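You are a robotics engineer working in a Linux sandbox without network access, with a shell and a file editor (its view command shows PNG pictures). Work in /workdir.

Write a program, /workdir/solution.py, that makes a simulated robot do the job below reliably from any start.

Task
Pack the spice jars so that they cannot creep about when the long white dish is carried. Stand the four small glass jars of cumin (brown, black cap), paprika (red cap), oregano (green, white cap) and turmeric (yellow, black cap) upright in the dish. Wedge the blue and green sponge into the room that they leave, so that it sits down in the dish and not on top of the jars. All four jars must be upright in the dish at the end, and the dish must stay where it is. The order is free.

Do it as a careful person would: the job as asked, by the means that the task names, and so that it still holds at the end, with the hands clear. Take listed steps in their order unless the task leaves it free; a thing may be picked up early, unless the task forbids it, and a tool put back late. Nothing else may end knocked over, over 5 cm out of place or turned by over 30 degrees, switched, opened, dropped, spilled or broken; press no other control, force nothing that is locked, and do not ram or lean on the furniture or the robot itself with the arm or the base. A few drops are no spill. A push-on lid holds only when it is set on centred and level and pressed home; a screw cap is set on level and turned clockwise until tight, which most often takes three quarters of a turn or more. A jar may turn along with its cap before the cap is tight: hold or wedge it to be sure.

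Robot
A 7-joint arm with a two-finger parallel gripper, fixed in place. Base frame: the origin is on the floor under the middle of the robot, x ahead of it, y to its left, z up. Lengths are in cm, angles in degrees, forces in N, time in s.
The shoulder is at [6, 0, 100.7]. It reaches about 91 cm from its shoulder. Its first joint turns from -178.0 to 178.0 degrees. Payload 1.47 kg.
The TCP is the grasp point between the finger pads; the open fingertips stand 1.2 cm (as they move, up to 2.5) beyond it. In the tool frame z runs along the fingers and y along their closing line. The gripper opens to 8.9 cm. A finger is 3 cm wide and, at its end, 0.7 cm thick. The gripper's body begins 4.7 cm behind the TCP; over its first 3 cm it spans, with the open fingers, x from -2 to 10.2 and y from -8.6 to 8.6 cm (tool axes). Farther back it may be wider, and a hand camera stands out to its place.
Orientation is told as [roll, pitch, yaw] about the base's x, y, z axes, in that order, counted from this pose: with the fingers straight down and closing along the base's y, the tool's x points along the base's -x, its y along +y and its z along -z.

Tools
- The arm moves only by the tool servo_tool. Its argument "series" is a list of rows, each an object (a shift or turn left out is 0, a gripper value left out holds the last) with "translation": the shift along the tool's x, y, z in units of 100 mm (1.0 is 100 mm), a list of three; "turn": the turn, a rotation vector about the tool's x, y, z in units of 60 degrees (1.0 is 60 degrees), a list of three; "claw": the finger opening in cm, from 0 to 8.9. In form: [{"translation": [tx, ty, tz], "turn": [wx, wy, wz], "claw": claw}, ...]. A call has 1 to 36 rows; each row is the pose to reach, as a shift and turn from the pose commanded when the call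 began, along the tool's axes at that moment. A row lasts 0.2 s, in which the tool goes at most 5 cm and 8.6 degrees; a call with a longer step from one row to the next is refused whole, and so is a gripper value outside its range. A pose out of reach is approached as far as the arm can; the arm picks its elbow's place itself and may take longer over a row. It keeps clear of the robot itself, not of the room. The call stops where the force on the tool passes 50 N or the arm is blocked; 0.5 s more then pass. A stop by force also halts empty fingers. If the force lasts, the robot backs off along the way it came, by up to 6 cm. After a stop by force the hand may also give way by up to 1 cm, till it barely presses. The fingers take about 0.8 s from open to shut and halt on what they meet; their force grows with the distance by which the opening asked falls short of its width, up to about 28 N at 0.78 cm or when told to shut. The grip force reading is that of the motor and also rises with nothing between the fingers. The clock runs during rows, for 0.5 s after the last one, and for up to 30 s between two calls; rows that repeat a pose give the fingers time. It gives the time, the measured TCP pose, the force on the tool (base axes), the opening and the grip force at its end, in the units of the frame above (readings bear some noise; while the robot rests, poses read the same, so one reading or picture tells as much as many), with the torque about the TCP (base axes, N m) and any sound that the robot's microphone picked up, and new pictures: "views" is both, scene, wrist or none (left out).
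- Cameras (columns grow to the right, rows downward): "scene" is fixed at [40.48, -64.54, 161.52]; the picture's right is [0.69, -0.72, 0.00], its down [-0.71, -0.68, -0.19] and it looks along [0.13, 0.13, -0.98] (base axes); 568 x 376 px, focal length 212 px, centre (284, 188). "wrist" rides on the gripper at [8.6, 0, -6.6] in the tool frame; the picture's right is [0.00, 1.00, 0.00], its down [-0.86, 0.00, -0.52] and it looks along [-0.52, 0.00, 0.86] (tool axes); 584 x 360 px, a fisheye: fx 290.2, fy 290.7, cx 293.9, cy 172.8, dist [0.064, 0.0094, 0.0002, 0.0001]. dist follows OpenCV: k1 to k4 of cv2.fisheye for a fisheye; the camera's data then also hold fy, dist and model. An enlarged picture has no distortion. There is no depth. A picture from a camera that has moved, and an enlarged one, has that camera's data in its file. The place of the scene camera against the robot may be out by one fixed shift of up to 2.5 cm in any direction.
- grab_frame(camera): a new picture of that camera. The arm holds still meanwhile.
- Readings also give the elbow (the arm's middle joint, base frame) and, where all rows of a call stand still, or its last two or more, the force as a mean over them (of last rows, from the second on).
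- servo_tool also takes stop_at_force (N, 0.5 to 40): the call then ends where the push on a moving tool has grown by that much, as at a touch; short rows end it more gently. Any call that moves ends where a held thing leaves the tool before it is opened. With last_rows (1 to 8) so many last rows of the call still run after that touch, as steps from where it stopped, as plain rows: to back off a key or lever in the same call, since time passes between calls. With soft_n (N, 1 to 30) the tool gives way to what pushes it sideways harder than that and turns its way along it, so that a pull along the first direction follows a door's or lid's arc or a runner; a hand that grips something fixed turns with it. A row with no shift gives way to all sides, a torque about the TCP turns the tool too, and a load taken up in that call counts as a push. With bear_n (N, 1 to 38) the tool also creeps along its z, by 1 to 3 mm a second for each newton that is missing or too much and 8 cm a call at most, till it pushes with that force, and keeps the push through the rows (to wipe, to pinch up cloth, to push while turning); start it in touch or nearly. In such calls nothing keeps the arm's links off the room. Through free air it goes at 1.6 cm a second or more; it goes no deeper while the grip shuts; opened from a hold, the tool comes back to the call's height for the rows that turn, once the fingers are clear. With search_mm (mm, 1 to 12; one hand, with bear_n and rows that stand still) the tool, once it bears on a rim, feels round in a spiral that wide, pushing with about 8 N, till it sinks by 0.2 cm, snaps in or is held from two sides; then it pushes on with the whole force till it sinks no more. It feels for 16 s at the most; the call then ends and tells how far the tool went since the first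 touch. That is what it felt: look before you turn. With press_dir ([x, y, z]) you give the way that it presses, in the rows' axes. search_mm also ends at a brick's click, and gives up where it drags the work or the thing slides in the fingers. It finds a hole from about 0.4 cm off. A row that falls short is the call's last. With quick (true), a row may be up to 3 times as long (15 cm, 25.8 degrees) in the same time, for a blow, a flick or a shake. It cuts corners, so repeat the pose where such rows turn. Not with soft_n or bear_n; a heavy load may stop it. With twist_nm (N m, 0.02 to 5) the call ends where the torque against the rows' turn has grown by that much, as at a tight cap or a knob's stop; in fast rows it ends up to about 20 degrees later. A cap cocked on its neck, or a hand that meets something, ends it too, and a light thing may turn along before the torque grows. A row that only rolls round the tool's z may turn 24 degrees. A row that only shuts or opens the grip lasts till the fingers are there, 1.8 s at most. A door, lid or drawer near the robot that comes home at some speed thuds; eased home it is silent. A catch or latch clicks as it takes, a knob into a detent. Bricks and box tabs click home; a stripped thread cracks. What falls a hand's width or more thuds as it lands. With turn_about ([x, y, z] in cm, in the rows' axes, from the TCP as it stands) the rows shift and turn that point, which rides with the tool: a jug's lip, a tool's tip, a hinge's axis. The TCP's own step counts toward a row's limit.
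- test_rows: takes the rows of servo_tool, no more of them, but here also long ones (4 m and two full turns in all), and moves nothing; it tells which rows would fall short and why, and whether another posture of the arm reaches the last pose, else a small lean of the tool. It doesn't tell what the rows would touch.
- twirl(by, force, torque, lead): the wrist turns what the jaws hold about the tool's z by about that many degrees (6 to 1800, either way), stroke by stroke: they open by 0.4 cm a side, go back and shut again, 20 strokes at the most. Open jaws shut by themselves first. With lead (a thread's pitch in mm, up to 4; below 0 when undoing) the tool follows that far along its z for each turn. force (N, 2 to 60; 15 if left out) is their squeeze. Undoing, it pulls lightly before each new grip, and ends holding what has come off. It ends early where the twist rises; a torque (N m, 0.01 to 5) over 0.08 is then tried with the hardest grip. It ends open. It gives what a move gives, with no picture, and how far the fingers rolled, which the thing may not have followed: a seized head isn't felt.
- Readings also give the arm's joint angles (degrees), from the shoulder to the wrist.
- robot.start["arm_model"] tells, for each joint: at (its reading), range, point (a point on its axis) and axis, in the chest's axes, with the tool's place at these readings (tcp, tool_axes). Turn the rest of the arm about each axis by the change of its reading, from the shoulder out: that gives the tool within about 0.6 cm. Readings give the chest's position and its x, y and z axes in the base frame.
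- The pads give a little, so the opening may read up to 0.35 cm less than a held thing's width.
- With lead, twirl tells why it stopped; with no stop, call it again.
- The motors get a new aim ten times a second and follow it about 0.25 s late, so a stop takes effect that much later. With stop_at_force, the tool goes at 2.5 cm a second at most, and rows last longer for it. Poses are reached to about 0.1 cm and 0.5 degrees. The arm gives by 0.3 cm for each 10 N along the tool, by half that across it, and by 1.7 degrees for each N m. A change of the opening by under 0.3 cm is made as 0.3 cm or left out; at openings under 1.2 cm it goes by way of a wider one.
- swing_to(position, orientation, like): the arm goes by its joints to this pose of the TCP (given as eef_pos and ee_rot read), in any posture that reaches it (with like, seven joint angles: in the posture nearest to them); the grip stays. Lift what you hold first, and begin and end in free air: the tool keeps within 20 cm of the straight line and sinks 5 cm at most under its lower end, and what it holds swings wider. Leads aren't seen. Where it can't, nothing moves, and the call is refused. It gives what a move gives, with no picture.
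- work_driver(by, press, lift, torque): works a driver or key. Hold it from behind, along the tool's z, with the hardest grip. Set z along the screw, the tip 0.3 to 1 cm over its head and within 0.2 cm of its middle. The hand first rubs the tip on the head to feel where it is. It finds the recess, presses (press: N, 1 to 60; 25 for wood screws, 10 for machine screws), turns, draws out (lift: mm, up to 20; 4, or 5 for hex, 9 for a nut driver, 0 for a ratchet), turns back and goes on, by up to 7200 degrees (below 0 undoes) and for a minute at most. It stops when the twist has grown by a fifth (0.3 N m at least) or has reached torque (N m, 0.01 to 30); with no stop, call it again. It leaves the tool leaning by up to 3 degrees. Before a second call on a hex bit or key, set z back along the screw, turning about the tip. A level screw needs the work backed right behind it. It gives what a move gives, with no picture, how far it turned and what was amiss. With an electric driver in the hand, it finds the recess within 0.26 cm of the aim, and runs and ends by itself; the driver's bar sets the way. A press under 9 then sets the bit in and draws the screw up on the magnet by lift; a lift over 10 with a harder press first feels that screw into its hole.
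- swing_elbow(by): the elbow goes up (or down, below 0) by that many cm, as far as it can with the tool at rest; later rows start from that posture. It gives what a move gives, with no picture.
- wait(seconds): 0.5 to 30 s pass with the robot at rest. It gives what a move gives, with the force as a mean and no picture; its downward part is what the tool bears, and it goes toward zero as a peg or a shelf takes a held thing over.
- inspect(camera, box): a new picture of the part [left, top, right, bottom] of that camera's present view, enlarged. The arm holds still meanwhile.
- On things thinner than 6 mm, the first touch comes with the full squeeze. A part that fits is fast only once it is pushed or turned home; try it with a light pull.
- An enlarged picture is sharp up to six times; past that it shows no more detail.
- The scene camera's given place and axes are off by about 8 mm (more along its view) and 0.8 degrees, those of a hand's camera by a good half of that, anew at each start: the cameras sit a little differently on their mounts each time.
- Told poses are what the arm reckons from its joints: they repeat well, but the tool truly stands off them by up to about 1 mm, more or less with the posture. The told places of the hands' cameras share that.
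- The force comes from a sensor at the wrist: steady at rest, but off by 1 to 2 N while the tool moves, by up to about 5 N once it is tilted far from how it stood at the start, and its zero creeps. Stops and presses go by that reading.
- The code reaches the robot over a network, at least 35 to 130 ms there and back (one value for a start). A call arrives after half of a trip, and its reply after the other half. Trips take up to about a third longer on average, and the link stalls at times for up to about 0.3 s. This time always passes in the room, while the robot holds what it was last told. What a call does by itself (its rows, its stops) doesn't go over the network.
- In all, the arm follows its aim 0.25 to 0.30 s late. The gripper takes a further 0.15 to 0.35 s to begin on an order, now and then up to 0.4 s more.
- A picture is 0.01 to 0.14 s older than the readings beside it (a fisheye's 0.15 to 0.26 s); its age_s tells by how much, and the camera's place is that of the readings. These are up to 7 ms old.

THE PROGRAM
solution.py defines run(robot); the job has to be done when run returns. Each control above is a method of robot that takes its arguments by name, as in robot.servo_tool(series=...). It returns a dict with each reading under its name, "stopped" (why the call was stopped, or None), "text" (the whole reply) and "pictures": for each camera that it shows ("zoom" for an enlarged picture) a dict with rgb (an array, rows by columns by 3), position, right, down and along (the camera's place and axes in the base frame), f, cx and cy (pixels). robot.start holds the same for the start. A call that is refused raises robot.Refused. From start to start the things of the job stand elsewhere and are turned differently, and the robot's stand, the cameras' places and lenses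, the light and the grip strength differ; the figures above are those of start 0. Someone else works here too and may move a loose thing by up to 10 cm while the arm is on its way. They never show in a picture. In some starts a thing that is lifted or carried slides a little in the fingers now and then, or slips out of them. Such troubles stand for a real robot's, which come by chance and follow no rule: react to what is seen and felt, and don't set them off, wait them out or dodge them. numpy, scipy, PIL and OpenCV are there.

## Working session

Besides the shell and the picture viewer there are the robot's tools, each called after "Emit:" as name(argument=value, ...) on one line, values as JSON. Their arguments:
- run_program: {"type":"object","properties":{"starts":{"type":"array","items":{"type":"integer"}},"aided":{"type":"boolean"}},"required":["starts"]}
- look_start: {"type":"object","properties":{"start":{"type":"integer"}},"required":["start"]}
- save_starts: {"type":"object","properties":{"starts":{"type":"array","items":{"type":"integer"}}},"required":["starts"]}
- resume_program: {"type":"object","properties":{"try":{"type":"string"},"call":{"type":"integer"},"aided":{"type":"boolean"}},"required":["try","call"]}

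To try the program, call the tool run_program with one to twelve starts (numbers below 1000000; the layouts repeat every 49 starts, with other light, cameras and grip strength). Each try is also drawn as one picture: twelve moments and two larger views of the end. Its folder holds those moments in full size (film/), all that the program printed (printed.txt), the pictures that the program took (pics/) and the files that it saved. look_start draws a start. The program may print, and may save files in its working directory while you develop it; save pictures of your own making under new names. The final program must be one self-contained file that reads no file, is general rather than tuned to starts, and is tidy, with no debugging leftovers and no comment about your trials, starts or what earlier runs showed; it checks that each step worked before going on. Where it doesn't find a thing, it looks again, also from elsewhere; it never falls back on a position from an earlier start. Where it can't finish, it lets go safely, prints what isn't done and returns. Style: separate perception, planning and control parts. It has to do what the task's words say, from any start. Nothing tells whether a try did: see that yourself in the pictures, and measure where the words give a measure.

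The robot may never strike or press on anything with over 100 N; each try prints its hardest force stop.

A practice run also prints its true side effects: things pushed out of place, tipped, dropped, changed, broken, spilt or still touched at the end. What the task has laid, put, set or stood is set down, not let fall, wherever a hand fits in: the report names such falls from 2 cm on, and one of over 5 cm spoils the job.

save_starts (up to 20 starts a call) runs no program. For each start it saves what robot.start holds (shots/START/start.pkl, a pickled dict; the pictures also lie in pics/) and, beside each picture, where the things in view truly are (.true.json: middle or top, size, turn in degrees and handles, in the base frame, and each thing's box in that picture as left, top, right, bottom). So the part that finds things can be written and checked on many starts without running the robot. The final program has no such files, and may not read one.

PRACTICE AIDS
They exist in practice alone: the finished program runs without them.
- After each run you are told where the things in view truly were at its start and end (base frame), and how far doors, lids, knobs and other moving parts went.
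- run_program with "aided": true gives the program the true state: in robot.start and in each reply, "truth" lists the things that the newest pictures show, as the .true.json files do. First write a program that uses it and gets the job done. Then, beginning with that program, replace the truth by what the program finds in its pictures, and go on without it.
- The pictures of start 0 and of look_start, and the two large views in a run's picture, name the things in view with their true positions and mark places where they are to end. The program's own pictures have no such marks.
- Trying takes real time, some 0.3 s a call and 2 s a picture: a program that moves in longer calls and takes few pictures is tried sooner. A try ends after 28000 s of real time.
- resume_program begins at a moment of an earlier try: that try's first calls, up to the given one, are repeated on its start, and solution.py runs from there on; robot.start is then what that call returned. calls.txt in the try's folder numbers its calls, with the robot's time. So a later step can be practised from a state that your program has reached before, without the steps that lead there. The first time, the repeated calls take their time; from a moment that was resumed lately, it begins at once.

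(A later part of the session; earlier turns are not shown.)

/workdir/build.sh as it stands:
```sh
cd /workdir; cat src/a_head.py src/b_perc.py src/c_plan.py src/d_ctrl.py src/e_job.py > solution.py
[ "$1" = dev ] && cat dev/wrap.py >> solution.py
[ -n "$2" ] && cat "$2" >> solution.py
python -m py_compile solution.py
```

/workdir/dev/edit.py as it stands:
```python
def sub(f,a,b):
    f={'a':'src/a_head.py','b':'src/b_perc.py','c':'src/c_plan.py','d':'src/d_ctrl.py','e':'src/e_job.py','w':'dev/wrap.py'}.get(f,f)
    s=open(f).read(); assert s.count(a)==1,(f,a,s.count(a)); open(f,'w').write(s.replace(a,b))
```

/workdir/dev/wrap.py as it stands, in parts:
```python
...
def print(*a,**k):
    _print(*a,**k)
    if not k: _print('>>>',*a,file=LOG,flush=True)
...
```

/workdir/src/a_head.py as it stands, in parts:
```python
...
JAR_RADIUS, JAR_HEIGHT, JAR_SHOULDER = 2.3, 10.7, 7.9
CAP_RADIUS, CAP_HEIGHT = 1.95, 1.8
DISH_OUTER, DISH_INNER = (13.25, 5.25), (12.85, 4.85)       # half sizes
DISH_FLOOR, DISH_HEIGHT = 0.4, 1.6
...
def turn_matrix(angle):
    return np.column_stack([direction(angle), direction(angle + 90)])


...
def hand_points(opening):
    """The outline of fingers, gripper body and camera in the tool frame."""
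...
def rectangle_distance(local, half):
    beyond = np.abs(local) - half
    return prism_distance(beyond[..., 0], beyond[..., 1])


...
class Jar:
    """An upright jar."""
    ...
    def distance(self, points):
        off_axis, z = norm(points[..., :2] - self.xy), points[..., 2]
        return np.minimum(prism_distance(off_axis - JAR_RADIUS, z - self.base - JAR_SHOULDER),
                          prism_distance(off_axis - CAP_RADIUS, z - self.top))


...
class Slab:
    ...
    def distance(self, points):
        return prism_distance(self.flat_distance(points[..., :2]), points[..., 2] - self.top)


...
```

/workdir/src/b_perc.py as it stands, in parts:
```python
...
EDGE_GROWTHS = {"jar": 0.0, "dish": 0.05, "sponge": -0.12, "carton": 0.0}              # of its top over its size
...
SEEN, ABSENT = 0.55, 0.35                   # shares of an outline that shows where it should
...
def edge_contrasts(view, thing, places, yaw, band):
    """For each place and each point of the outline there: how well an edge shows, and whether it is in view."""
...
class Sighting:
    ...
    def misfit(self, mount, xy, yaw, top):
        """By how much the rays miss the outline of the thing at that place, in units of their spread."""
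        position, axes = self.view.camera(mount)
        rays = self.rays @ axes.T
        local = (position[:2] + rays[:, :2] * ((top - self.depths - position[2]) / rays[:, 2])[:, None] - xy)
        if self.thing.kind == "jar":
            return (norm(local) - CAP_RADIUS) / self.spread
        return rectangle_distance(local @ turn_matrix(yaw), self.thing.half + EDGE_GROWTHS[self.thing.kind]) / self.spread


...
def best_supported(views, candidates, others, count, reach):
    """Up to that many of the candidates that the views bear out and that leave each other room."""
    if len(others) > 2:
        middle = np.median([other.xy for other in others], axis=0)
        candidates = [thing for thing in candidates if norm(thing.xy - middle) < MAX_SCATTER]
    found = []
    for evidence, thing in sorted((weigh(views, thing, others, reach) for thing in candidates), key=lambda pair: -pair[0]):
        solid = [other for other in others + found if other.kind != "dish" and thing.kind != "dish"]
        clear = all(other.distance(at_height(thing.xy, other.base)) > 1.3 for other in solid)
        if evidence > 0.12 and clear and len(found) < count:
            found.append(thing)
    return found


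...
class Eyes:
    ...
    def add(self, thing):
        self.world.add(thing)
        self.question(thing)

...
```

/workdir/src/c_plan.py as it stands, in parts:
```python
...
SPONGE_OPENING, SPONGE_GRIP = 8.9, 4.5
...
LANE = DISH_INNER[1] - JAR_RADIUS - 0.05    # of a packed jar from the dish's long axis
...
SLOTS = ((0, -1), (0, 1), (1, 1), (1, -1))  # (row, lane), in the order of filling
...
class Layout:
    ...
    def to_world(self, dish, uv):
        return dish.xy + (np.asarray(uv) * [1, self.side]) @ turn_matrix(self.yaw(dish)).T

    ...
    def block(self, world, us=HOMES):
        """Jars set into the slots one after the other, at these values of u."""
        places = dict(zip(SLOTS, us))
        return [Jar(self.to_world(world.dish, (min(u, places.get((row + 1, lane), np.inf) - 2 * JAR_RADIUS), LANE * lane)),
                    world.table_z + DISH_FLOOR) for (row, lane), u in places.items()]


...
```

```bash
cd /workdir && sed -n 300,570p src/c_plan.py
```

```text
def wedge_track(world, layout, first_angle):
    """Rows (u, angle) for the sponge's middle: where it comes down, the push and the twist."""
    standing = layout.to_local(world.dish, np.array([jar.xy for jar in layout.packed(world)]))
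    home = layout.to_local(world.dish, np.array([jar.xy for jar in layout.block(world)]))
    push = np.linspace(touching_u(first_angle, standing) + 0.8, touching_u(first_angle, home) - WEDGE_SQUEEZE, 3)
    twist = [(touching_u(angle, home) - WEDGE_SQUEEZE, angle + WEDGE_LAG * angle / WEDGE_ANGLE)
             for angle in np.linspace(first_angle, WEDGE_ANGLE, 5)[1:]]
    return np.array([(u, first_angle) for u in push] + twist)


def wedge_put(world, layout, hold, tracks):
    """The best way to wedge the sponge in with that hold."""
    top = world.table_z + DISH_FLOOR + SPONGE_HEIGHT
    paths = []
    for track in tracks:
        centres = layout.to_world(world.dish, track * [1, 0])
        for flip in (0, 180):
            slide = sponge_poses(centres, layout.yaw(world.dish) + layout.side * track[:, 1] + flip, top, hold)
            paths.append(np.vstack([raised(slide[0], CARRY_LIFTS[0]), slide, with_retreat(world, slide[-1])]))
    paths, count = np.array(paths), len(tracks[0]) + 1
    standing = world.things(without=[world.sponge, world.dish])
    shoved = {layout.filled(world)[slot]: home.xy for slot, home in zip(SLOTS, layout.block(world))}
    pushed = after_shove(standing, shoved)
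    costs = path_cost(world, paths, [(slice(count, None), hand_points(SPONGE_OPENING), pushed),
                              (slice(3, count), hand_points(SPONGE_GRIP + 0.4), pushed),
                              (slice(0, 2), hand_points(SPONGE_GRIP + 0.4), standing)], 0.45)
    costs += np.repeat([track[0, 1] / 20 for track in tracks], 2)
    best = np.argmin(costs)
    return Put(paths[best, 1:count], costs[best], shoved)


def wedge_puts(world, layout):
    """Yields the holds with which the sponge can be wedged in, easy ones first, each with its way."""
    tracks = [wedge_track(world, layout, angle) for angle in (0.0, 12.0)]
    for hold in SPONGE_HOLDS:
        put = wedge_put(world, layout, hold, tracks)
        if np.isfinite(put.cost):
            yield hold, put


def sponge_transfer(world, layout):
    """The best way to take the sponge from where it lies and wedge it in, or None."""
    best = None
    for hold, put in wedge_puts(world, layout):
        if best and best.cost < hold_cost(hold) + 0.5:
            break
        transfer = Transfer(world.sponge, sponge_pick(world, hold), put, "wedge")
        if transfer.cost < (best.cost if best else np.inf):
            best = transfer
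    return best


def finished_block(world, layout):
    """The world as it will be once the jars stand in their lanes."""
    trodden = world.trodden + [jar.footprint() for jar in world.jars]
    return replace(world, jars=layout.block(world, layout.limits), trodden=trodden)


def sponge_relay(world, layout):
    """A way to lay the sponge where the packed jars will not keep the hand from it, or None."""
    later = finished_block(world, layout)
    later_holds = [hold for hold, _ in islice(wedge_puts(later, layout), 3)]
    picks = {hold: sponge_pick(world, hold) for hold in SPONGE_HOLDS}
    hold = min(picks, key=lambda hold: picks[hold].cost)
    if not later_holds or not np.isfinite(picks[hold].cost):
        return None
    others = world.things(without=[world.sponge])
    tall = [thing for thing in others if thing is not world.dish]
    for spot in free_spots(world, world.sponge, 3.5, 6.5)[:60]:
        yaws = azimuth(spot) + np.arange(-90, 91, 30.0)
        grips = sponge_poses(spot, yaws, world.table_z + SPONGE_HEIGHT, hold)
        costs = path_cost(world, with_retreat(world, grips), [(slice(None), hand_points(SPONGE_OPENING), tall)], 1.0)
        for index in np.argsort(costs)[:np.isfinite(costs).sum()]:
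            laid = replace(later, sponge=replace(world.sponge, xy=spot, yaw=yaws[index], base=world.table_z))
            if min(sponge_pick(laid, later_hold).cost for later_hold in later_holds) < 6:
                return Transfer(world.sponge, picks[hold], Put(grips[index][None], costs[index]), "relay")
    return None


def rehearse(world, layout):
    """Fills the slots and wedges the sponge in thought; gives the cost and the layout with its limits."""
    us, cost = [], 0.0
    for _ in SLOTS:
        partly = replace(world, jars=layout.block(world, us), sponge=None)
        best = Put(None, np.inf)
        for lean in LEANS:
            if lean / 6 < best.cost:
                put = slot_put(partly, layout, None, lean)
                best = min(best, Put(put.path, put.cost + lean / 12), key=lambda put: put.cost)
        if best.path is None:
            return np.inf, layout
        us.append(layout.to_local(world.dish, best.path[-1, :2])[0])
        cost += best.cost
    layout = replace(layout, limits=tuple(np.add(us, [0.1, 0.7, 0.7, 0.7])))
    later = finished_block(world, layout)
    wedge = min((put.cost for _, put in islice(wedge_puts(later, layout), 4)), default=np.inf)
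    direct = sponge_transfer(later, layout) if np.isfinite(wedge) else None
    return cost + min(direct.cost if direct else np.inf, wedge + 8.0), layout


def choose_layout(world):
    for gap_cost in GAP_COSTS:
        layouts = [Layout(world.dish.yaw + turn, side, gap_cost) for turn in (0, 180) for side in (1, -1)]
        cost, layout = min((rehearse(world, layout) for layout in layouts), key=lambda rehearsal: rehearsal[0])
        if np.isfinite(cost):
            return layout
    raise Trouble("the hand cannot work at either end of the dish")


def next_transfer(world, layout):
    """What to move next, and how."""
    loose = [jar for jar in world.jars if jar not in layout.packed(world)]
    if not loose:
        transfer = sponge_transfer(world, layout) or sponge_relay(world, layout)
        if transfer is None:
            raise Trouble("the hand finds no way to take the sponge and wedge it in")
        return transfer
    if world.dish.flat_distance(world.sponge.xy) < 0 or not sponge_transfer(finished_block(world, layout), layout):
        transfer = sponge_relay(world, layout)
        if transfer:
            return transfer
    loose.sort(key=lambda jar: (world.dish.flat_distance(jar.xy) > 5, -radius(jar.xy)))
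    for plan in (lambda jar: jar_transfer(world, layout, jar), lambda jar: jar_relay(world, jar)):
        for jar in loose:
            transfer = plan(jar)
            if transfer:
                return transfer
    raise Trouble("the hand finds no way to move another jar into the dish")


def is_wedged(world, layout):
    """Whether the jars stand at home and the sponge is jammed between the walls, right behind them."""
    packed, sponge = layout.packed(world), world.sponge
    if len(packed) < JAR_COUNT:
        return False
    us = np.sort([layout.to_local(world.dish, jar.xy)[0] for jar in packed])
    gaps = np.sort([sponge.flat_distance(jar.xy) - JAR_RADIUS for jar in packed])
    twist = abs(wrap(sponge.yaw - world.dish.yaw, 180))
    return bool((us - np.sort(HOMES)).max() < 0.7 and gaps[1] < 0.35 and -4 < twist - WEDGE_ANGLE < 7
                and abs(layout.to_local(world.dish, sponge.xy)[1]) < 0.7)


def carried(thing, grip, pose):
    """The thing, gripped at one pose, as it stands once the hand is at the other."""
    turn = pose[3] - grip[3]
    return replace(thing, xy=pose[:2] + turn_matrix(turn) @ (thing.xy - grip[:2]), yaw=thing.yaw + turn)


def grip_following(grip, planned, thing):
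    """The grip, planned for a thing's earlier place, moved along with it."""
    turn = thing.yaw - planned.yaw if thing.kind != "jar" else 0.0
    xy = thing.xy + turn_matrix(turn) @ (grip[:2] - planned.xy)
    return make_pose(xy, grip[2] + thing.base - planned.base, grip[3] + turn, grip[4])


def rim_distance(dish, thing):
    """How far the thing's foot keeps from the dish's wall, inside or outside; below 0 if it is over it."""
    distances = dish.flat_distance(thing.footprint())
    return max(distances.min(), DISH_INNER[0] - DISH_OUTER[0] - distances.max())


def carry_stages(world, thing, grip, path):
    """Splits the path where the grip is checked: so often that a slipped jar cannot drag the dish far."""
    stages, start = [], 0
    for index in range(1, len(path)):
        room = rim_distance(world.dish, carried(thing, grip, path[start])) if thing.kind == "jar" else np.inf
        if index == len(path) - 1 or norm(path[index + 1, :2] - path[start, :2]) > np.clip(room + 1.3, 1.6, 12):
            stages.append(path[start + 1:index + 1])
            start = index
    return stages


def poses_along(places, start, goal, count):
    """Evenly spaced poses along the polylines [line, corner, xy], turning from start to goal."""
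    lengths = np.cumsum(norm(np.diff(places, axis=1, prepend=places[:, :1])) + 1e-6, axis=1)
    share = np.linspace(0, 1, count)
    xy = np.array([[np.interp(share * length[-1], length, line[:, k]) for k in (0, 1)]
                   for line, length in zip(places, lengths)]).transpose(0, 2, 1)
    turn = np.interp(share, [0.15, 0.85], [wrist_turn(start), wrist_turn(goal)])
    return make_pose(xy, np.interp(share, [0, 1], [start[2], goal[2]]), azimuth(xy) + turn,
                     np.interp(share, [0, 1], [start[4], goal[4]]))


def carry_path(world, thing, grip, goal):
    """Poses that carry a thing from above the grip to above the goal, as low as can be; or None.

    The way leads around what stands on the table rather than over it, so that a thing that
    slips out has not far to fall.
    """
    opening = 2 * JAR_RADIUS if thing.kind == "jar" else SPONGE_GRIP + 0.4
    points = np.vstack([hand_points(opening), load_points(thing, grip)])
    others = world.things(without=[thing])
    ends = np.array([grip[:2], goal[:2]])
    axes = [np.arange(low - 16, high + 16, 3.0) for low, high in zip(ends.min(axis=0), ends.max(axis=0))]
    vias = np.stack(np.meshgrid(*axes), axis=-1).reshape(-1, 2)
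    vias = np.vstack([ends.mean(axis=0), vias[world.depth_on_table(vias) > 0]])
    lines = np.stack(np.broadcast_arrays(ends[0], vias, ends[1]), axis=1)
    lines = lines[np.argsort(norm(np.diff(lines, axis=1)).sum(axis=1), kind="stable")]
    for lift in CARRY_LIFTS:
        height = grip[2] - thing.base + world.table_z + lift
        start, end = raised(grip, height - grip[2]), raised(goal, height - goal[2])
        paths = poses_along(lines, start, end, 41)
        if lift == CARRY_LIFTS[-1]:
            paths = np.array([[within_reach(pose) for pose in paths[0]]])
        at_ends = clearance(np.array([start, end]), points, others) - 0.15
        from_ends = norm(paths[..., None, :2] - ends)
        for margin in (1.5, 0.7):
            wanted = np.minimum((at_ends + 0.2 * from_ends).min(axis=-1), margin)
            for path, room in zip(paths, wanted):
                if reach_margin(path).min() >= -0.2 and is_clear(path, points, others, room, world):
                    return path
    return None


def is_clear(path, points, obstacles, room, world):
    """Whether the points keep that much room along the path; the dish's rim may pass closer."""
    tall = [thing for thing in obstacles if thing is not world.dish]
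    return all((clearance(path[::stride], points, tall) >= room[::stride]).all() for stride in (8, 1))


def cruise_path(start, goal):
    """Poses for the empty hand between two poses that are above everything."""
    def polar(pose):
        return np.array([azimuth(pose), radius(pose), pose[2], wrist_turn(pose), pose[4]])
    angle, distance, z, turn, lean = np.linspace(polar(start), polar(goal), 21).T
    poses = make_pose(SHOULDER[:2] + distance[:, None] * direction(angle), z, angle + turn, lean)
    return np.array([within_reach(pose) for pose in poses[1:-1]] + [goal])


def look_pose(target, distance, turn=0.0, lean=31.0):
    """The pose from which the hand camera sees the target, between and ahead of the fingers."""
    pose = make_pose(target[:2], target[2], azimuth(target) + turn, lean)
    sight = np.array([-np.sin(np.radians(29)), 0, np.cos(np.radians(29))])
    pose[:3] -= tool_axes(pose) @ (np.array([8.6, 0, -6.6]) + distance * sight)
    return within_reach(pose)


def close_looks(xy, z, distance):
    """Poses that see a place from above and then from either side."""
    target, outward_lean = np.append(xy, z), np.interp(radius(xy), [62, 90], [31, 55])
    return [look_pose(target, distance, turn, lean) for turn, lean in ((0, outward_lean), (80, 16), (-80, 16))]


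def calibration_looks(world):
    """Poses that see the same things from different sides, near and far."""
    poses = [] if world.dish is None else close_looks(world.dish.xy, world.dish.top, 32.0)
    if world.jars:
        jar = min(world.jars[:3], key=lambda jar: abs(radius(jar.xy) - 45))
        grips = [make_pose(jar.xy, jar.top - JAR_GRIP_DEPTH, azimuth(jar.xy) + turn, lean)
                 for turn, lean in ((-110, 0), (0, 0), (0, 40), (110, 0))]
        poses += [within_reach(hover_pose(world, grip)) for grip in grips]
    return poses


def sweeps(pose):
    """Rounds of poses that together see all within the arm's reach, beginning on this pose's side."""
    side = -1 if azimuth(pose) > 0 else 1
    for count, ring, distance, lean in ((5, 50, 60, 46), (6, 64, 50, 48), (5, 40, 46, 31)):
        angles = side * 36.0 * (np.arange(count) - (count - 1) / 2)
        yield [look_pose(np.append(SHOULDER[:2] + ring * direction(angle), TABLE_Z), distance, lean=lean)
               for angle in angles]
        side = -side


def ready_poses(pose):
    """Poses high over the table and near this one, with the camera facing outward."""
    return [make_pose(SHOULDER[:2] + distance * direction(angle), TABLE_Z + height, angle, lean)
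            for distance, height, lean in ((42, 34, 20), (38, 28, 0), (50, 34, 20))
            for angle in azimuth(pose) + np.array([0, -20, 20, -40, 40])]
```

```bash
cd /workdir && cat src/d_ctrl.py src/e_job.py
```

```text
# =============================================================================
# Control
# =============================================================================

MAX_ROWS, ROW_TURN = 36, 8.0
FAST, CARRY, LIFT, SLOW, SLIDE, CREEP = 4.6, 2.6, 1.0, 0.5, 0.3, 0.22       # cm per row
TOUCH_FORCE, BUMP_FORCE = 3.5, 7.0
MAX_SAG = 0.9           # of a load in the fingers; a touch higher up may be the dish's rim
MAX_WINDING = 42.0      # of the shoulder's joints away from the posture with the elbow up
SWING_HEIGHT = 30.0     # of the hand over the table, when the arm changes its posture
MAX_LOOKS = 40


def measured_frame(reading):
    axes = Rotation.from_euler("xyz", reading["ee_rot"], degrees=True).as_matrix() @ TOOL_DOWN
    return np.array(reading["eef_pos"], float), axes


def rows_through(poses, step):
    """Poses along the path, one for each row, no farther apart than a row may go."""
    poses = np.array(poses)
    poses[:, 3] = np.degrees(np.unwrap(np.radians(poses[:, 3])))
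    change = np.diff(poses, axis=0)
    turn_step = min(ROW_TURN, ROW_TURN * step)
    effort = np.maximum(norm(change[:, :3]) / step, norm(change[:, 3:]) / turn_step)
    effort = np.concatenate([[0], np.cumsum(effort + 1e-9)])
    marks = np.linspace(0, effort[-1], int(np.ceil(effort[-1])) + 1)[1:]
    return np.column_stack([np.interp(marks, effort, column) for column in poses.T])


class Arm:
    """Moves the hand along poses. Rows count from the commanded pose, so that pose is tracked."""

    def __init__(self, robot):
        self.robot = robot
        self.reading = robot.start
        self.position, self.axes = measured_frame(robot.start)

    @property
    def pose(self):
        across, along = self.axes[:, 1], self.axes[:, 2]
        heading = bearing(across) + 90
        return make_pose(self.position[:2], self.position[2], heading,
                         np.degrees(np.arctan2(along[:2] @ direction(heading), -along[2])))

    @property
    def gap(self):
        return self.reading["finger_gap"]

    def would_wind_up(self, goal):
        """Whether the shoulder's joints may creep round to their limits, if rows take the hand to the goal."""
        angles = self.reading["joint angles"]
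        return max(0.7 * abs(angles[0] - azimuth(goal)), abs(angles[2])) > MAX_WINDING

    def holds(self, thing):
        """Whether the fingers have the sponge, or the jar by its glass."""
        if thing.kind == "jar":
            return abs(self.gap - 2 * JAR_RADIUS + 0.05) < 0.3
        return self.is_loaded() and self.gap < SPONGE_GRIP + 1.0

    def is_loaded(self):
        """Whether anything is between the fingers."""
        return self.gap > 3.0 and self.reading["finger_force"] > 1.5

    def note(self, reading, goal):
        """Takes in a reading; true if the goal was reached."""
        self.reading = reading
        position, axes = measured_frame(reading)
        turn = Rotation.from_matrix(axes @ tool_axes(goal).T).as_rotvec()
        reached = not reading["stopped"] and norm(position - goal[:3]) < 0.6 and norm(turn) < np.radians(3)
        trust = 0.25 if reached else 1.0
        self.position = goal[:3] + trust * (position - goal[:3])
        self.axes = Rotation.from_rotvec(trust * turn).as_matrix() @ tool_axes(goal)
        return reached

    def run_rows(self, poses, claw=None, **options):
        series = []
        for pose in poses:
            turn = Rotation.from_matrix(self.axes.T @ tool_axes(pose)).as_rotvec(degrees=True)
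            series.append({"translation": ((pose[:3] - self.position) @ self.axes / 10).tolist(),
                           "turn": (turn / 60).tolist()})
            if claw is not None:
                series[-1]["claw"] = float(claw)
        return self.note(self.robot.servo_tool(series=series, **options), poses[-1])

    def follow(self, poses, step, claw=None, picture=False, **options):
        """Goes through the poses; false if the arm stopped or fell short on the way."""
        rows = list(rows_through([self.pose, *poses], step))
        rows += rows[-1:] * (2 if picture else 0)
        batches = np.array_split(np.array(rows), int(np.ceil(len(rows) / MAX_ROWS)))
        for batch in batches:
            if picture and batch is batches[-1]:
                options["views"] = "wrist"
            if not self.run_rows(batch, claw, **options):
                return False
        return True

    def hold_still(self, rows=2, claw=None, **options):
        self.run_rows([self.pose] * rows, claw, **options)

    def set_fingers(self, opening):
        self.hold_still(3, opening)

    def feel_down(self, lowest):
        """Lowers the hand until it meets something, to that height at most; true if it did."""
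        self.follow([raised(self.pose, lowest - self.pose[2])], CREEP, stop_at_force=TOUCH_FORCE)
        return bool(self.reading["stopped"])

    def picture(self):
        """A picture of the hand camera at rest, with the reading that belongs to it."""
        if "wrist" not in self.reading.get("pictures", {}) or self.reading["stopped"]:
            self.hold_still(views="wrist")
        return self.reading

    def swing(self, poses):
        """Swings to the first of the poses that it can, with the elbow up and the last joint near its middle."""
        for pose in poses:
            orientation = Rotation.from_matrix(tool_axes(pose) @ TOOL_DOWN.T).as_euler("xyz", degrees=True)
            try:
                reading = self.robot.swing_to(position=pose[:3].tolist(), orientation=orientation.tolist(),
                                              like=[float(azimuth(pose)), -10, 0, 100, 0, 80, 0])
            except self.robot.Refused:
                continue
            if self.note(reading, pose):
                return
        raise Trouble("the arm cannot get into its working posture")


class Scout:
    """Takes the hand camera, with the hand empty, to where it has to look."""

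    def __init__(self, arm, eyes):
        self.arm, self.eyes, self.world = arm, eyes, eyes.world

    def look_from(self, goal, claw=SPONGE_OPENING, focus=None):
        """Goes over everything to the goal and looks; false if the arm did not get all the way."""
        for again in (False, True):
            if again or self.arm.would_wind_up(goal):
                self.cruise(ready_poses(self.arm.pose)[0])
                self.unwind(goal)
            reached = self.cruise(goal, claw=claw, picture=True)
            if reached or norm(self.arm.pose[:3] - goal[:3]) < 4:
                break
        self.eyes.see(self.arm.picture(), focus=focus)
        return reached

    def cruise(self, goal, **options):
        start = hover_pose(self.world, self.arm.pose)
        return self.arm.follow([start, *cruise_path(start, goal)], FAST, **options)

    def unwind(self, goal):
        """Swings the arm, high over the table, into its working posture on the goal's side."""
        if self.arm.pose[2] < self.world.table_z + SWING_HEIGHT:
            self.arm.follow([raised(self.arm.pose, 8.0)], FAST)
        self.arm.swing(ready_poses(goal))

    def survey(self):
        """Finds the things and calibrates the camera on them."""
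        self.unwind(self.arm.pose)
        for poses in sweeps(self.arm.pose):
            for pose in poses:
                self.look_from(pose)
            self.eyes.balance()
            self.eyes.find()
            if self.world.dish and self.world.jars:
                break
        else:
            raise Trouble(f"{' and '.join(self.eyes.missing())} cannot be found")
        for pose in calibration_looks(self.world):
            self.look_from(pose)
        self.eyes.calibrate()
        self.eyes.find()
        self.make_sure()
        self.eyes.find()
        self.world.trodden += [thing.footprint() for thing in self.world.things() if thing not in self.eyes.unchecked]

    def bears_out(self, thing):
        """Whether a close look shows the thing where it is thought to be."""
        for pose in close_looks(thing.xy, thing.top, 30.0):
            self.look_from(pose, focus=thing)
            if thing not in self.eyes.unchecked:
                return True
        return False

    def make_sure(self):
        """Looks until all things are found and their places are borne out."""
        eyes = self.eyes
        search = [pose for poses in sweeps(self.arm.pose) for pose in poses]
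        for _ in range(MAX_LOOKS):
            if eyes.unchecked:
                thing = min(eyes.unchecked, key=lambda thing: norm(thing.xy - self.arm.pose[:2]))
                if self.bears_out(thing):
                    continue
                eyes.drop(thing, views_kept=3)
                search = close_looks(thing.xy, self.world.table_z, 48.0) + search
            elif not eyes.missing():
                return
            elif search:
                self.look_from(search.pop(0))
            else:
                break
            eyes.find()
        raise Trouble(f"{' and '.join(eyes.missing()) or 'one of the things'} cannot be found")


class Mishap(Exception):
    """A step of a transfer went wrong in a way that can be made good."""


class Porter:
    """Carries out transfers and checks each step of them."""

    def __init__(self, arm, eyes, scout):
        self.arm, self.eyes, self.scout, self.world = arm, eyes, scout, eyes.world
        self.thing = None       # the thing in the hand, as it stood when it was gripped
        self.grip = None        # the pose at which that was
        self.trail = []         # the poses that it has been carried through

    def move(self, transfer):
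        """Moves the thing, or after a mishap leaves it somewhere safe and gives false. The hand ends empty."""
        try:
            self.carry(self.take(transfer))
            self.set_down(transfer.put.path)
            self.eyes.expect(transfer.put.shoved)
            done = True
        except Mishap as mishap:
            print(f"Moving the {transfer.thing.kind}: {mishap}; trying anew.")
            self.set_aside()
            done = False
        self.let_go()
        return done

    def fail_at(self, pose, text):
        """The mishap; later plans will avoid that pose."""
        self.world.mishaps.append(pose)
        return Mishap(text)

    def take(self, transfer):
        """Looks at the thing from right above, grips it and gives the route to carry it along."""
        arm, thing, pick = self.arm, transfer.thing, transfer.pick
        planned = replace(thing)
        if not self.scout.look_from(hover_pose(self.world, pick.grip), pick.opening, focus=thing):
            raise self.fail_at(pick.grip, "the hand did not get over it")
        if self.eyes.upset:
            raise Mishap("something is not where it was")
        grip = grip_following(pick.grip, planned, thing)
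        route = carry_path(self.world, thing, grip, transfer.put.path[0])
        if route is None:
            raise self.fail_at(pick.grip, "there is no free way to carry it")
        self.eyes.question(thing)
        if not arm.follow([hover_pose(self.world, grip), grip], SLOW, stop_at_force=BUMP_FORCE):
            raise self.fail_at(pick.grip, "the hand was stopped on its way down")
        self.eyes.drop(thing)
        self.thing, self.grip, self.trail = thing, grip, [route[0]]
        arm.set_fingers(0.0 if thing.kind == "jar" else SPONGE_GRIP)
        if not arm.holds(thing):
            raise Mishap("the fingers did not get hold of it")
        return route

    def carry(self, route):
        for index, stage in enumerate([route[:1]] + carry_stages(self.world, self.thing, self.grip, route)):
            reached = self.arm.follow(stage, CARRY if index else LIFT)
            self.trail += [*stage[:np.argmin(norm(stage[:, :2] - self.arm.pose[:2]))], self.arm.pose]
            if not self.arm.holds(self.thing):
                raise Mishap("it slipped")
            if not reached:
                raise self.fail_at(stage[-1], "the arm was stopped")
        self.eyes.see(self.arm.picture(), load=load_points(self.thing, self.grip))
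        if self.eyes.upset:
            self.go_back(len(self.trail))
            raise Mishap("something is not where it was")

    def set_down(self, path):
        """Lowers the load at the path's first pose and slides it along, just clear of its support."""
        arm = self.arm
        if arm.pose[2] > path[0, 2] + CARRY_LIFTS[0]:
            arm.follow([raised(path[0], CARRY_LIFTS[0] - 0.4)], SLOW, stop_at_force=TOUCH_FORCE)
        touched = arm.reading["stopped"] or arm.feel_down(path[0, 2] - 0.8)
        height = arm.pose[2] - path[0, 2]
        if not arm.holds(self.thing):
            raise Mishap("it slipped")
        if not touched or height > MAX_SAG:
            raise self.fail_at(path[0], "it did not come down on the ground")
        if len(path) > 1:
            slide = raised(path, height + (0.15 if self.thing.kind == "jar" else 0.03))
            arm.follow(slide[:1], CREEP)
            arm.follow(slide, SLIDE, stop_at_force=2 * BUMP_FORCE)
            arm.feel_down(arm.pose[2] - 1.0)

    def go_back(self, count):
        """Retraces that many poses of the trail, high enough for a load that has sagged."""
        back, self.trail = self.trail[::-1][:count], self.trail[:max(len(self.trail) - count + 1, 1)]
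        height = 0.0 if self.arm.holds(self.thing) else DISH_HEIGHT + 0.8
        self.arm.follow(raised(np.array(back[:1]), height), LIFT)
        self.arm.follow(raised(np.array(back), height), CARRY)

    def set_aside(self):
        """Sets whatever is in the fingers down at the last place of its trail that is clear of the dish's rim."""
        if self.thing is None or not self.arm.is_loaded():
            return
        rooms = [rim_distance(self.world.dish, carried(self.thing, self.grip, pose)) for pose in self.trail[::-1]]
        count = next((index for index, room in enumerate(rooms) if room > 1.0), len(rooms) - 1)
        if count > 0:
            self.go_back(count + 1)
        if self.arm.is_loaded():
            self.arm.feel_down(self.grip[2] - self.thing.base + self.world.table_z - 0.8)

    def let_go(self):
        """Opens the fingers and draws the hand back above everything."""
        if self.thing is not None:
            thing, self.thing = carried(self.thing, self.grip, self.arm.pose), None
            self.eyes.add(thing)
            if thing.kind == "jar":
                self.arm.set_fingers(JAR_RELEASE)
                self.arm.follow([backed_off(self.arm.pose, 2.6)], LIFT)
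            else:
                self.release_sponge(thing)
        self.arm.follow([hover_pose(self.world, self.arm.pose)], CARRY)

    def release_sponge(self, sponge):
        """Rises only a little at first, and puts the sponge back if it has come up with the fingers."""
        arm, pose = self.arm, self.arm.pose
        for again in range(3):
            if again:
                arm.follow([pose], SLOW, stop_at_force=BUMP_FORCE)
            arm.set_fingers(SPONGE_OPENING)
            arm.follow([backed_off(pose, 2.8)], LIFT, picture=True)
            if self.eyes.shows_lying(arm.picture(), sponge):
                return

# =============================================================================
# The job
# =============================================================================

MAX_TRANSFERS, MAX_WEDGINGS = 30, 4


class Job:
    def __init__(self, robot):
        self.eyes = Eyes()
        self.world = self.eyes.world
        arm = Arm(robot)
        self.scout = Scout(arm, self.eyes)
        self.porter = Porter(arm, self.eyes, self.scout)
        self.layout = None

    def packed(self):
        return self.layout.packed(self.world) if self.layout and self.world.dish else []

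    def inspect_dish(self, count):
        """Looks at the packed part of the dish from that many sides."""
        dish = self.world.dish
        for pose in close_looks(self.layout.to_world(dish, (-3.0, 0.0)), dish.top, 34.0)[:count]:
            self.scout.look_from(pose)

    def do(self):
        self.scout.survey()
        wedgings = 0
        for _ in range(MAX_TRANSFERS):
            self.scout.make_sure()
            if not self.packed():
                self.layout = choose_layout(self.world)
            if is_wedged(self.world, self.layout):
                return
            if wedgings == MAX_WEDGINGS:
                raise Trouble("the sponge does not stay tight against the jars")
            transfer = next_transfer(self.world, self.layout)
            if self.porter.move(transfer) and transfer.purpose != "relay":
                wedgings += transfer.purpose == "wedge"
                self.inspect_dish(3 if transfer.purpose == "wedge" else 1)
        raise Trouble("too many steps have gone wrong")


def run(robot):
    job = Job(robot)
    try:
        job.do()
        print("Done: the four jars stand in the dish and the sponge is wedged in behind them.")
    except (Trouble, robot.Refused) as trouble:
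        print(f"Not done: {trouble}. {len(job.packed())} of {JAR_COUNT} jars are packed and the sponge is not wedged.")
        job.porter.set_aside()
        job.porter.let_go()
```

```bash
cd /workdir && sh build.sh && awk 'length > 120 {print FILENAME": "FNR": "length": "$0}' src/*.py; python -m pyflakes solution.py 2>&1 | head; python - <<'E'
import re,ast
s=open('solution.py').read()
t=ast.parse(s)
names=set()
for n in ast.walk(t):
    if isinstance(n,(ast.FunctionDef,ast.ClassDef)): names.add(n.name)
for n in t.body:
    if isinstance(n,ast.Assign):
        for x in ast.walk(n.targets[0]):
            if isinstance(x,ast.Name): names.add(x.id)
    if isinstance(n,(ast.Import,ast.ImportFrom)):
        for a in n.names: names.add(a.asname or a.name)
for nm in sorted(names):
    if len(re.findall(r'\b'+nm+r'\b',s))<2: print('unused',nm)
for f in ast.walk(t):
    if isinstance(f,ast.FunctionDef):
        used={x.id for x in ast.walk(f) if isinstance(x,ast.Name) and isinstance(x.ctx,ast.Load)}
        for a in f.args.args:
            if a.arg not in used and a.arg!='self': print('unused arg',f.name,a.arg)
        for x in ast.walk(f):
            if isinstance(x,ast.Name) and isinstance(x.ctx,ast.Store) and x.id not in used and x.id!='_': print('unused local',f.name,x.id)
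E
sed -n 85,112p src/b_perc.py; cat dev/wrap.py; cat dev/edit.py
```

```text
src/b_perc.py: 110: 122:         return np.all([np.ones(len(points), bool)] + [other.distance(rays).min(axis=1) > 0.1 for other in others], axis=0)
src/b_perc.py: 191: 122:         return rectangle_distance(local @ turn_matrix(yaw), self.thing.half + EDGE_GROWTHS[self.thing.kind]) / self.spread
src/b_perc.py: 226: 123:         contrast, usable = np.stack([edge_contrasts(view, thing, guess.xy + shifts, guess.yaw + turn, max(band, reach / 3))
src/b_perc.py: 336: 123:     for evidence, thing in sorted((weigh(views, thing, others, reach) for thing in candidates), key=lambda pair: -pair[0]):
src/b_perc.py: 459: 121:             sightings = [sighting for score, _, sighting in matches if score and score > SEEN and len(sighting.rays) > 8]
src/c_plan.py: 176: 123:         return [Jar(self.to_world(world.dish, (min(u, places.get((row + 1, lane), np.inf) - 2 * JAR_RADIUS), LANE * lane)),
python3.13: No module named pyflakes
unused CAP_HEIGHT
unused run
        local = (points - self.position) @ self.axes
        off_axis = np.maximum(norm(local[..., :2]), 1e-9)
        angle = np.arctan2(off_axis, local[..., 2])
        bent = angle * np.polyval([*self.distortion[::-1], 1.0], angle ** 2)
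        return self.middle + self.focal * local[..., :2] * (bent / off_axis)[..., None]

    def sample(self, points, *images):
        """The images' values where the points (at least two axes of them) show; 0 outside the picture."""
        pixels = self.project(points).astype(np.float32).reshape(-1, points.shape[-2], 2)
        chunks = np.array_split(pixels, len(pixels) // 30000 + 1)
        return [np.concatenate([cv2.remap(image, chunk, None, cv2.INTER_LINEAR) for chunk in chunks])
                .reshape(points.shape[:-1] + image.shape[2:]) for image in images]

    def pixel_size(self, thing):
        """The length that a pixel spans on the thing's top, at the most."""
        sight = at_height(thing.xy, thing.top) - self.position
        return norm(sight) ** 2 / max(-sight[2], 1.0) / self.focal[0]

    def resolves(self, thing):
        return self.pixel_size(thing) < COARSEST_PIXELS[thing.kind]

    def unhidden(self, points, others):
        """Whether the camera sees the points past the other things."""
        sight = self.position - points
        rays = points[:, None] + sight[:, None] / sight[:, None, 2:] * np.arange(0.4, 11, 0.7)[:, None]
        return np.all([np.ones(len(points), bool)] + [other.distance(rays).min(axis=1) > 0.1 for other in others], axis=0)




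# ---- dev wrapper -------------------------------------------------------------
import pickle, time, traceback
np.set_printoptions(precision=2, suppress=True, linewidth=200)
LOG = open('dev.log', 'w'); REC = []
def log(*a): print(*a, file=LOG, flush=True)
def _syaw(t):
    c=np.array(t['corners'])[:,:2];e=[c[1]-c[0]+c[2]-c[3],c[2]-c[1]+c[3]-c[0]]
    return float(bearing(max(e,key=norm)))
_KIND={'spice jar':'jar','dish of apple slices':'dish','tea box':'carton','sponge':'sponge'}
def _errs(w,truth):
    o=[]
    for t in w.things():
        c=[u for u in truth if 'centre' in u and _KIND.get(u['name'])==t.kind]
        if not c: continue
        u=min(c,key=lambda u:norm(np.array(u['centre'][:2])-t.xy));d=norm(np.array(u['centre'][:2])-t.xy)
        if t.kind=='jar' and d>3.5: continue
        o.append(f"{t.kind[0]}{d:.2f}"+('' if t.kind=='jar' else f"/{wrap((_syaw(u) if t.kind=='sponge' else u['yaw'])-t.yaw,180):.1f}")+(f"T{u['tilt']}" if t.kind=='jar' and u.get('tilt',0)>3 else ''))
    return ' '.join(o)
class _Proxy:
    def __init__(s,r): s._r=r;s.n=0
    def __getattr__(s,k):
        v=getattr(s._r,k)
        if k in('start','Refused'): return v
        def f(**kw):
            try: r=v(**kw)
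            except s._r.Refused as e: log('REFUSED',k,str(e)[:200]);raise
            s.n+=1
            log(f"  #{s.n} t{r['clock']:.0f} {k[:5]} n{len(kw.get('series',[]))} p{r['eef_pos']} g{r['finger_gap']} gf{r['finger_force']} F{r['ft_force']} e{r['elbow'][2]:.0f} j{[round(a) for a in r['joint angles'][:3]]}",(r['stopped'] or '')[:110],r.get('sound') or r.get('sounds') or '')
            return r
        return f
_see=Eyes.see
def _see2(s,reading,load=None,focus=None):
    t0=time.process_time();s._sc=[]
    _see(s,reading,load,focus)
    REC.append({**{k:reading.get(k) for k in('pictures','truth','eef_pos','ee_rot','finger_gap','clock','joint angles','ft_force')},'held':'NoneType' if load is None else 'x','load':load,'calibrated':s.calibrated})
    tr=reading.get('truth') or []
    log(f'see {len(REC)-1}',_errs(s.world,tr),'| unch',[t.kind[0] for t in s.unchecked],'UPSET'*bool(s.upset),' '.join(s._sc),f'{time.process_time()-t0:.1f}s')
    if load is not None:
        pos,ax=measured_frame(reading)
        for u in tr:
            if 'centre' in u and u['name'] in('spice jar','sponge') and norm(np.array(u['centre'])-pos)<4.3:
                log('   INHAND',u['name'],(np.array(u['centre'])-pos)@ax,'dz',round(u['centre'][2]-pos[2],2),'tilt',u.get('tilt'),round(wrap(_syaw(u)-bearing(ax[:,1])-90,180),1) if u['name']=='sponge' else '')
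Eyes.see=_see2
_track=Eyes.track;_match=match
def _track2(s,view,thing,least):
    global match
    def m(*a):
        r=_match(*a)
        if r[0] is not None: s._sc.append(f'{thing.kind[0]}:{r[0]:.2f}')
        return r
    match=m
    try: _track(s,view,thing,least)
    finally: match=_match
Eyes.track=_track2
def _after(cls,name,fn):
    old=getattr(cls,name)
    def new(s,*a,**k):
        r=old(s,*a,**k);fn(s,r,*a);return r
    setattr(cls,name,new)
_after(Eyes,'find',lambda s,r:log('FIND',[(t.kind,t.xy.round(1).tolist()) for t in s.world.things()]))
_after(Eyes,'calibrate',lambda s,r:log('CAL',s.mount[:3],np.degrees(s.mount[3:]),round(s.world.table_z,2),_errs(s.world,[u for x in REC for u in x['truth'] or []])))
_after(Eyes,'drop',lambda s,r,t,*a:log('drop',t.kind,t.xy))
_next=next_transfer
def next_transfer(w,l):
    t0=time.process_time();t=_next(w,l)
    log('==',t.purpose,t.thing.kind,t.pick.grip.round(1),'->',t.put.path[-1].round(1),f'cost {t.cost:.1f} {time.process_time()-t0:.1f}s');return t
_wedged=is_wedged
def is_wedged(w,l):
    r=_wedged(w,l)
    log('STATE',[l.to_local(w.dish,j.xy).round(2).tolist() for j in w.jars if w.dish.flat_distance(j.xy)<0],'dish',w.dish.xy,round(w.dish.yaw,1),
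        (l.to_local(w.dish,w.sponge.xy),round(wrap(w.sponge.yaw-w.dish.yaw,180),1),np.sort([w.sponge.flat_distance(j.xy)-JAR_RADIUS for j in w.jars])[:2]) if w.dish.flat_distance(w.sponge.xy)<0 else '',r);return r
_print=print
def print(*a,**k):
    _print(*a,**k)
    if not k: _print('>>>',*a,file=LOG,flush=True)
_run=run
def run(robot):
    try: _run(_Proxy(robot))
    except Exception: log(traceback.format_exc());raise
    finally: pickle.dump(REC,open('record.pkl','wb'))
def sub(f,a,b):
    f={'a':'src/a_head.py','b':'src/b_perc.py','c':'src/c_plan.py','d':'src/d_ctrl.py','e':'src/e_job.py','w':'dev/wrap.py'}.get(f,f)
    s=open(f).read(); assert s.count(a)==1,(f,a,s.count(a)); open(f,'w').write(s.replace(a,b))
```

View /workdir/start0/pics/000_scene.png

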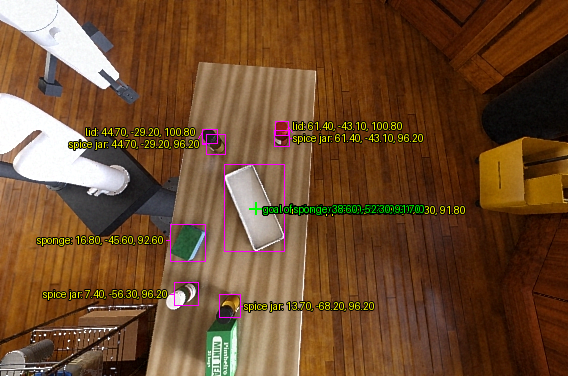

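```bash
cd /workdir && python - <<'E'
exec(open('dev/edit.py').read())
sub('a','CAP_RADIUS, CAP_HEIGHT = 1.95, 1.8','CAP_RADIUS = 1.95')
sub('b',"""        return np.all([np.ones(len(points), bool)] + [other.distance(rays).min(axis=1) > 0.1 for other in others], axis=0)
""","""        passed = [other.distance(rays).min(axis=1) > 0.1 for other in others]
        return np.all([np.ones(len(points), bool), *passed], axis=0)
""")
sub('b',"""        return rectangle_distance(local @ turn_matrix(yaw), self.thing.half + EDGE_GROWTHS[self.thing.kind]) / self.spread
""","""        half = self.thing.half + EDGE_GROWTHS[self.thing.kind]
        return rectangle_distance(local @ turn_matrix(yaw), half) / self.spread
""")
sub('b',"""        local = (position[:2] + rays[:, :2] * ((top - self.depths - position[2]) / rays[:, 2])[:, None] - xy)
""","""        local = position[:2] + rays[:, :2] * ((top - self.depths - position[2]) / rays[:, 2])[:, None] - xy
""")
sub('b',"""        contrast, usable = np.stack([edge_contrasts(view, thing, guess.xy + shifts, guess.yaw + turn, max(band, reach / 3))
                                     for turn in turns], axis=1)
""","""        tries = [edge_contrasts(view, thing, guess.xy + shifts, guess.yaw + turn, max(band, reach / 3))
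                 for turn in turns]
        contrast, usable = np.stack(tries, axis=1)
""")
sub('b',"""    found = []
    for evidence, thing in sorted((weigh(views, thing, others, reach) for thing in candidates), key=lambda pair: -pair[0]):
""","""    weighed, found = [weigh(views, thing, others, reach) for thing in candidates], []
    for evidence, thing in sorted(weighed, key=lambda pair: -pair[0]):
""")
sub('b',"""            sightings = [sighting for score, _, sighting in matches if score and score > SEEN and len(sighting.rays) > 8]
""","""            sightings = [sighting for score, _, sighting in matches
                         if score and score > SEEN and len(sighting.rays) > 8]
""")
sub('c',"""        places = dict(zip(SLOTS, us))
        return [Jar(self.to_world(world.dish, (min(u, places.get((row + 1, lane), np.inf) - 2 * JAR_RADIUS), LANE * lane)),
                    world.table_z + DISH_FLOOR) for (row, lane), u in places.items()]
""","""        set_at = dict(zip(SLOTS, us))
        places = [(min(u, set_at.get((row + 1, lane), np.inf) - 2 * JAR_RADIUS), LANE * lane)
                  for (row, lane), u in set_at.items()]
        return [Jar(self.to_world(world.dish, uv), world.table_z + DISH_FLOOR) for uv in places]
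""")
sub('c',"""                              (slice(3, count), hand_points(SPONGE_GRIP + 0.4), pushed),
                              (slice(0, 2), hand_points(SPONGE_GRIP + 0.4), standing)], 0.45)
""","""                                     (slice(3, count), hand_points(SPONGE_GRIP + 0.4), pushed),
                                     (slice(0, 2), hand_points(SPONGE_GRIP + 0.4), standing)], 0.45)
""")
E
sh build.sh dev && awk 'length > 120 {print FILENAME": "FNR": "length}' src/*.py; ls runs | tail -5
```

```text
017_start79
018_start16
018_start68
018_start76
018_start9
```

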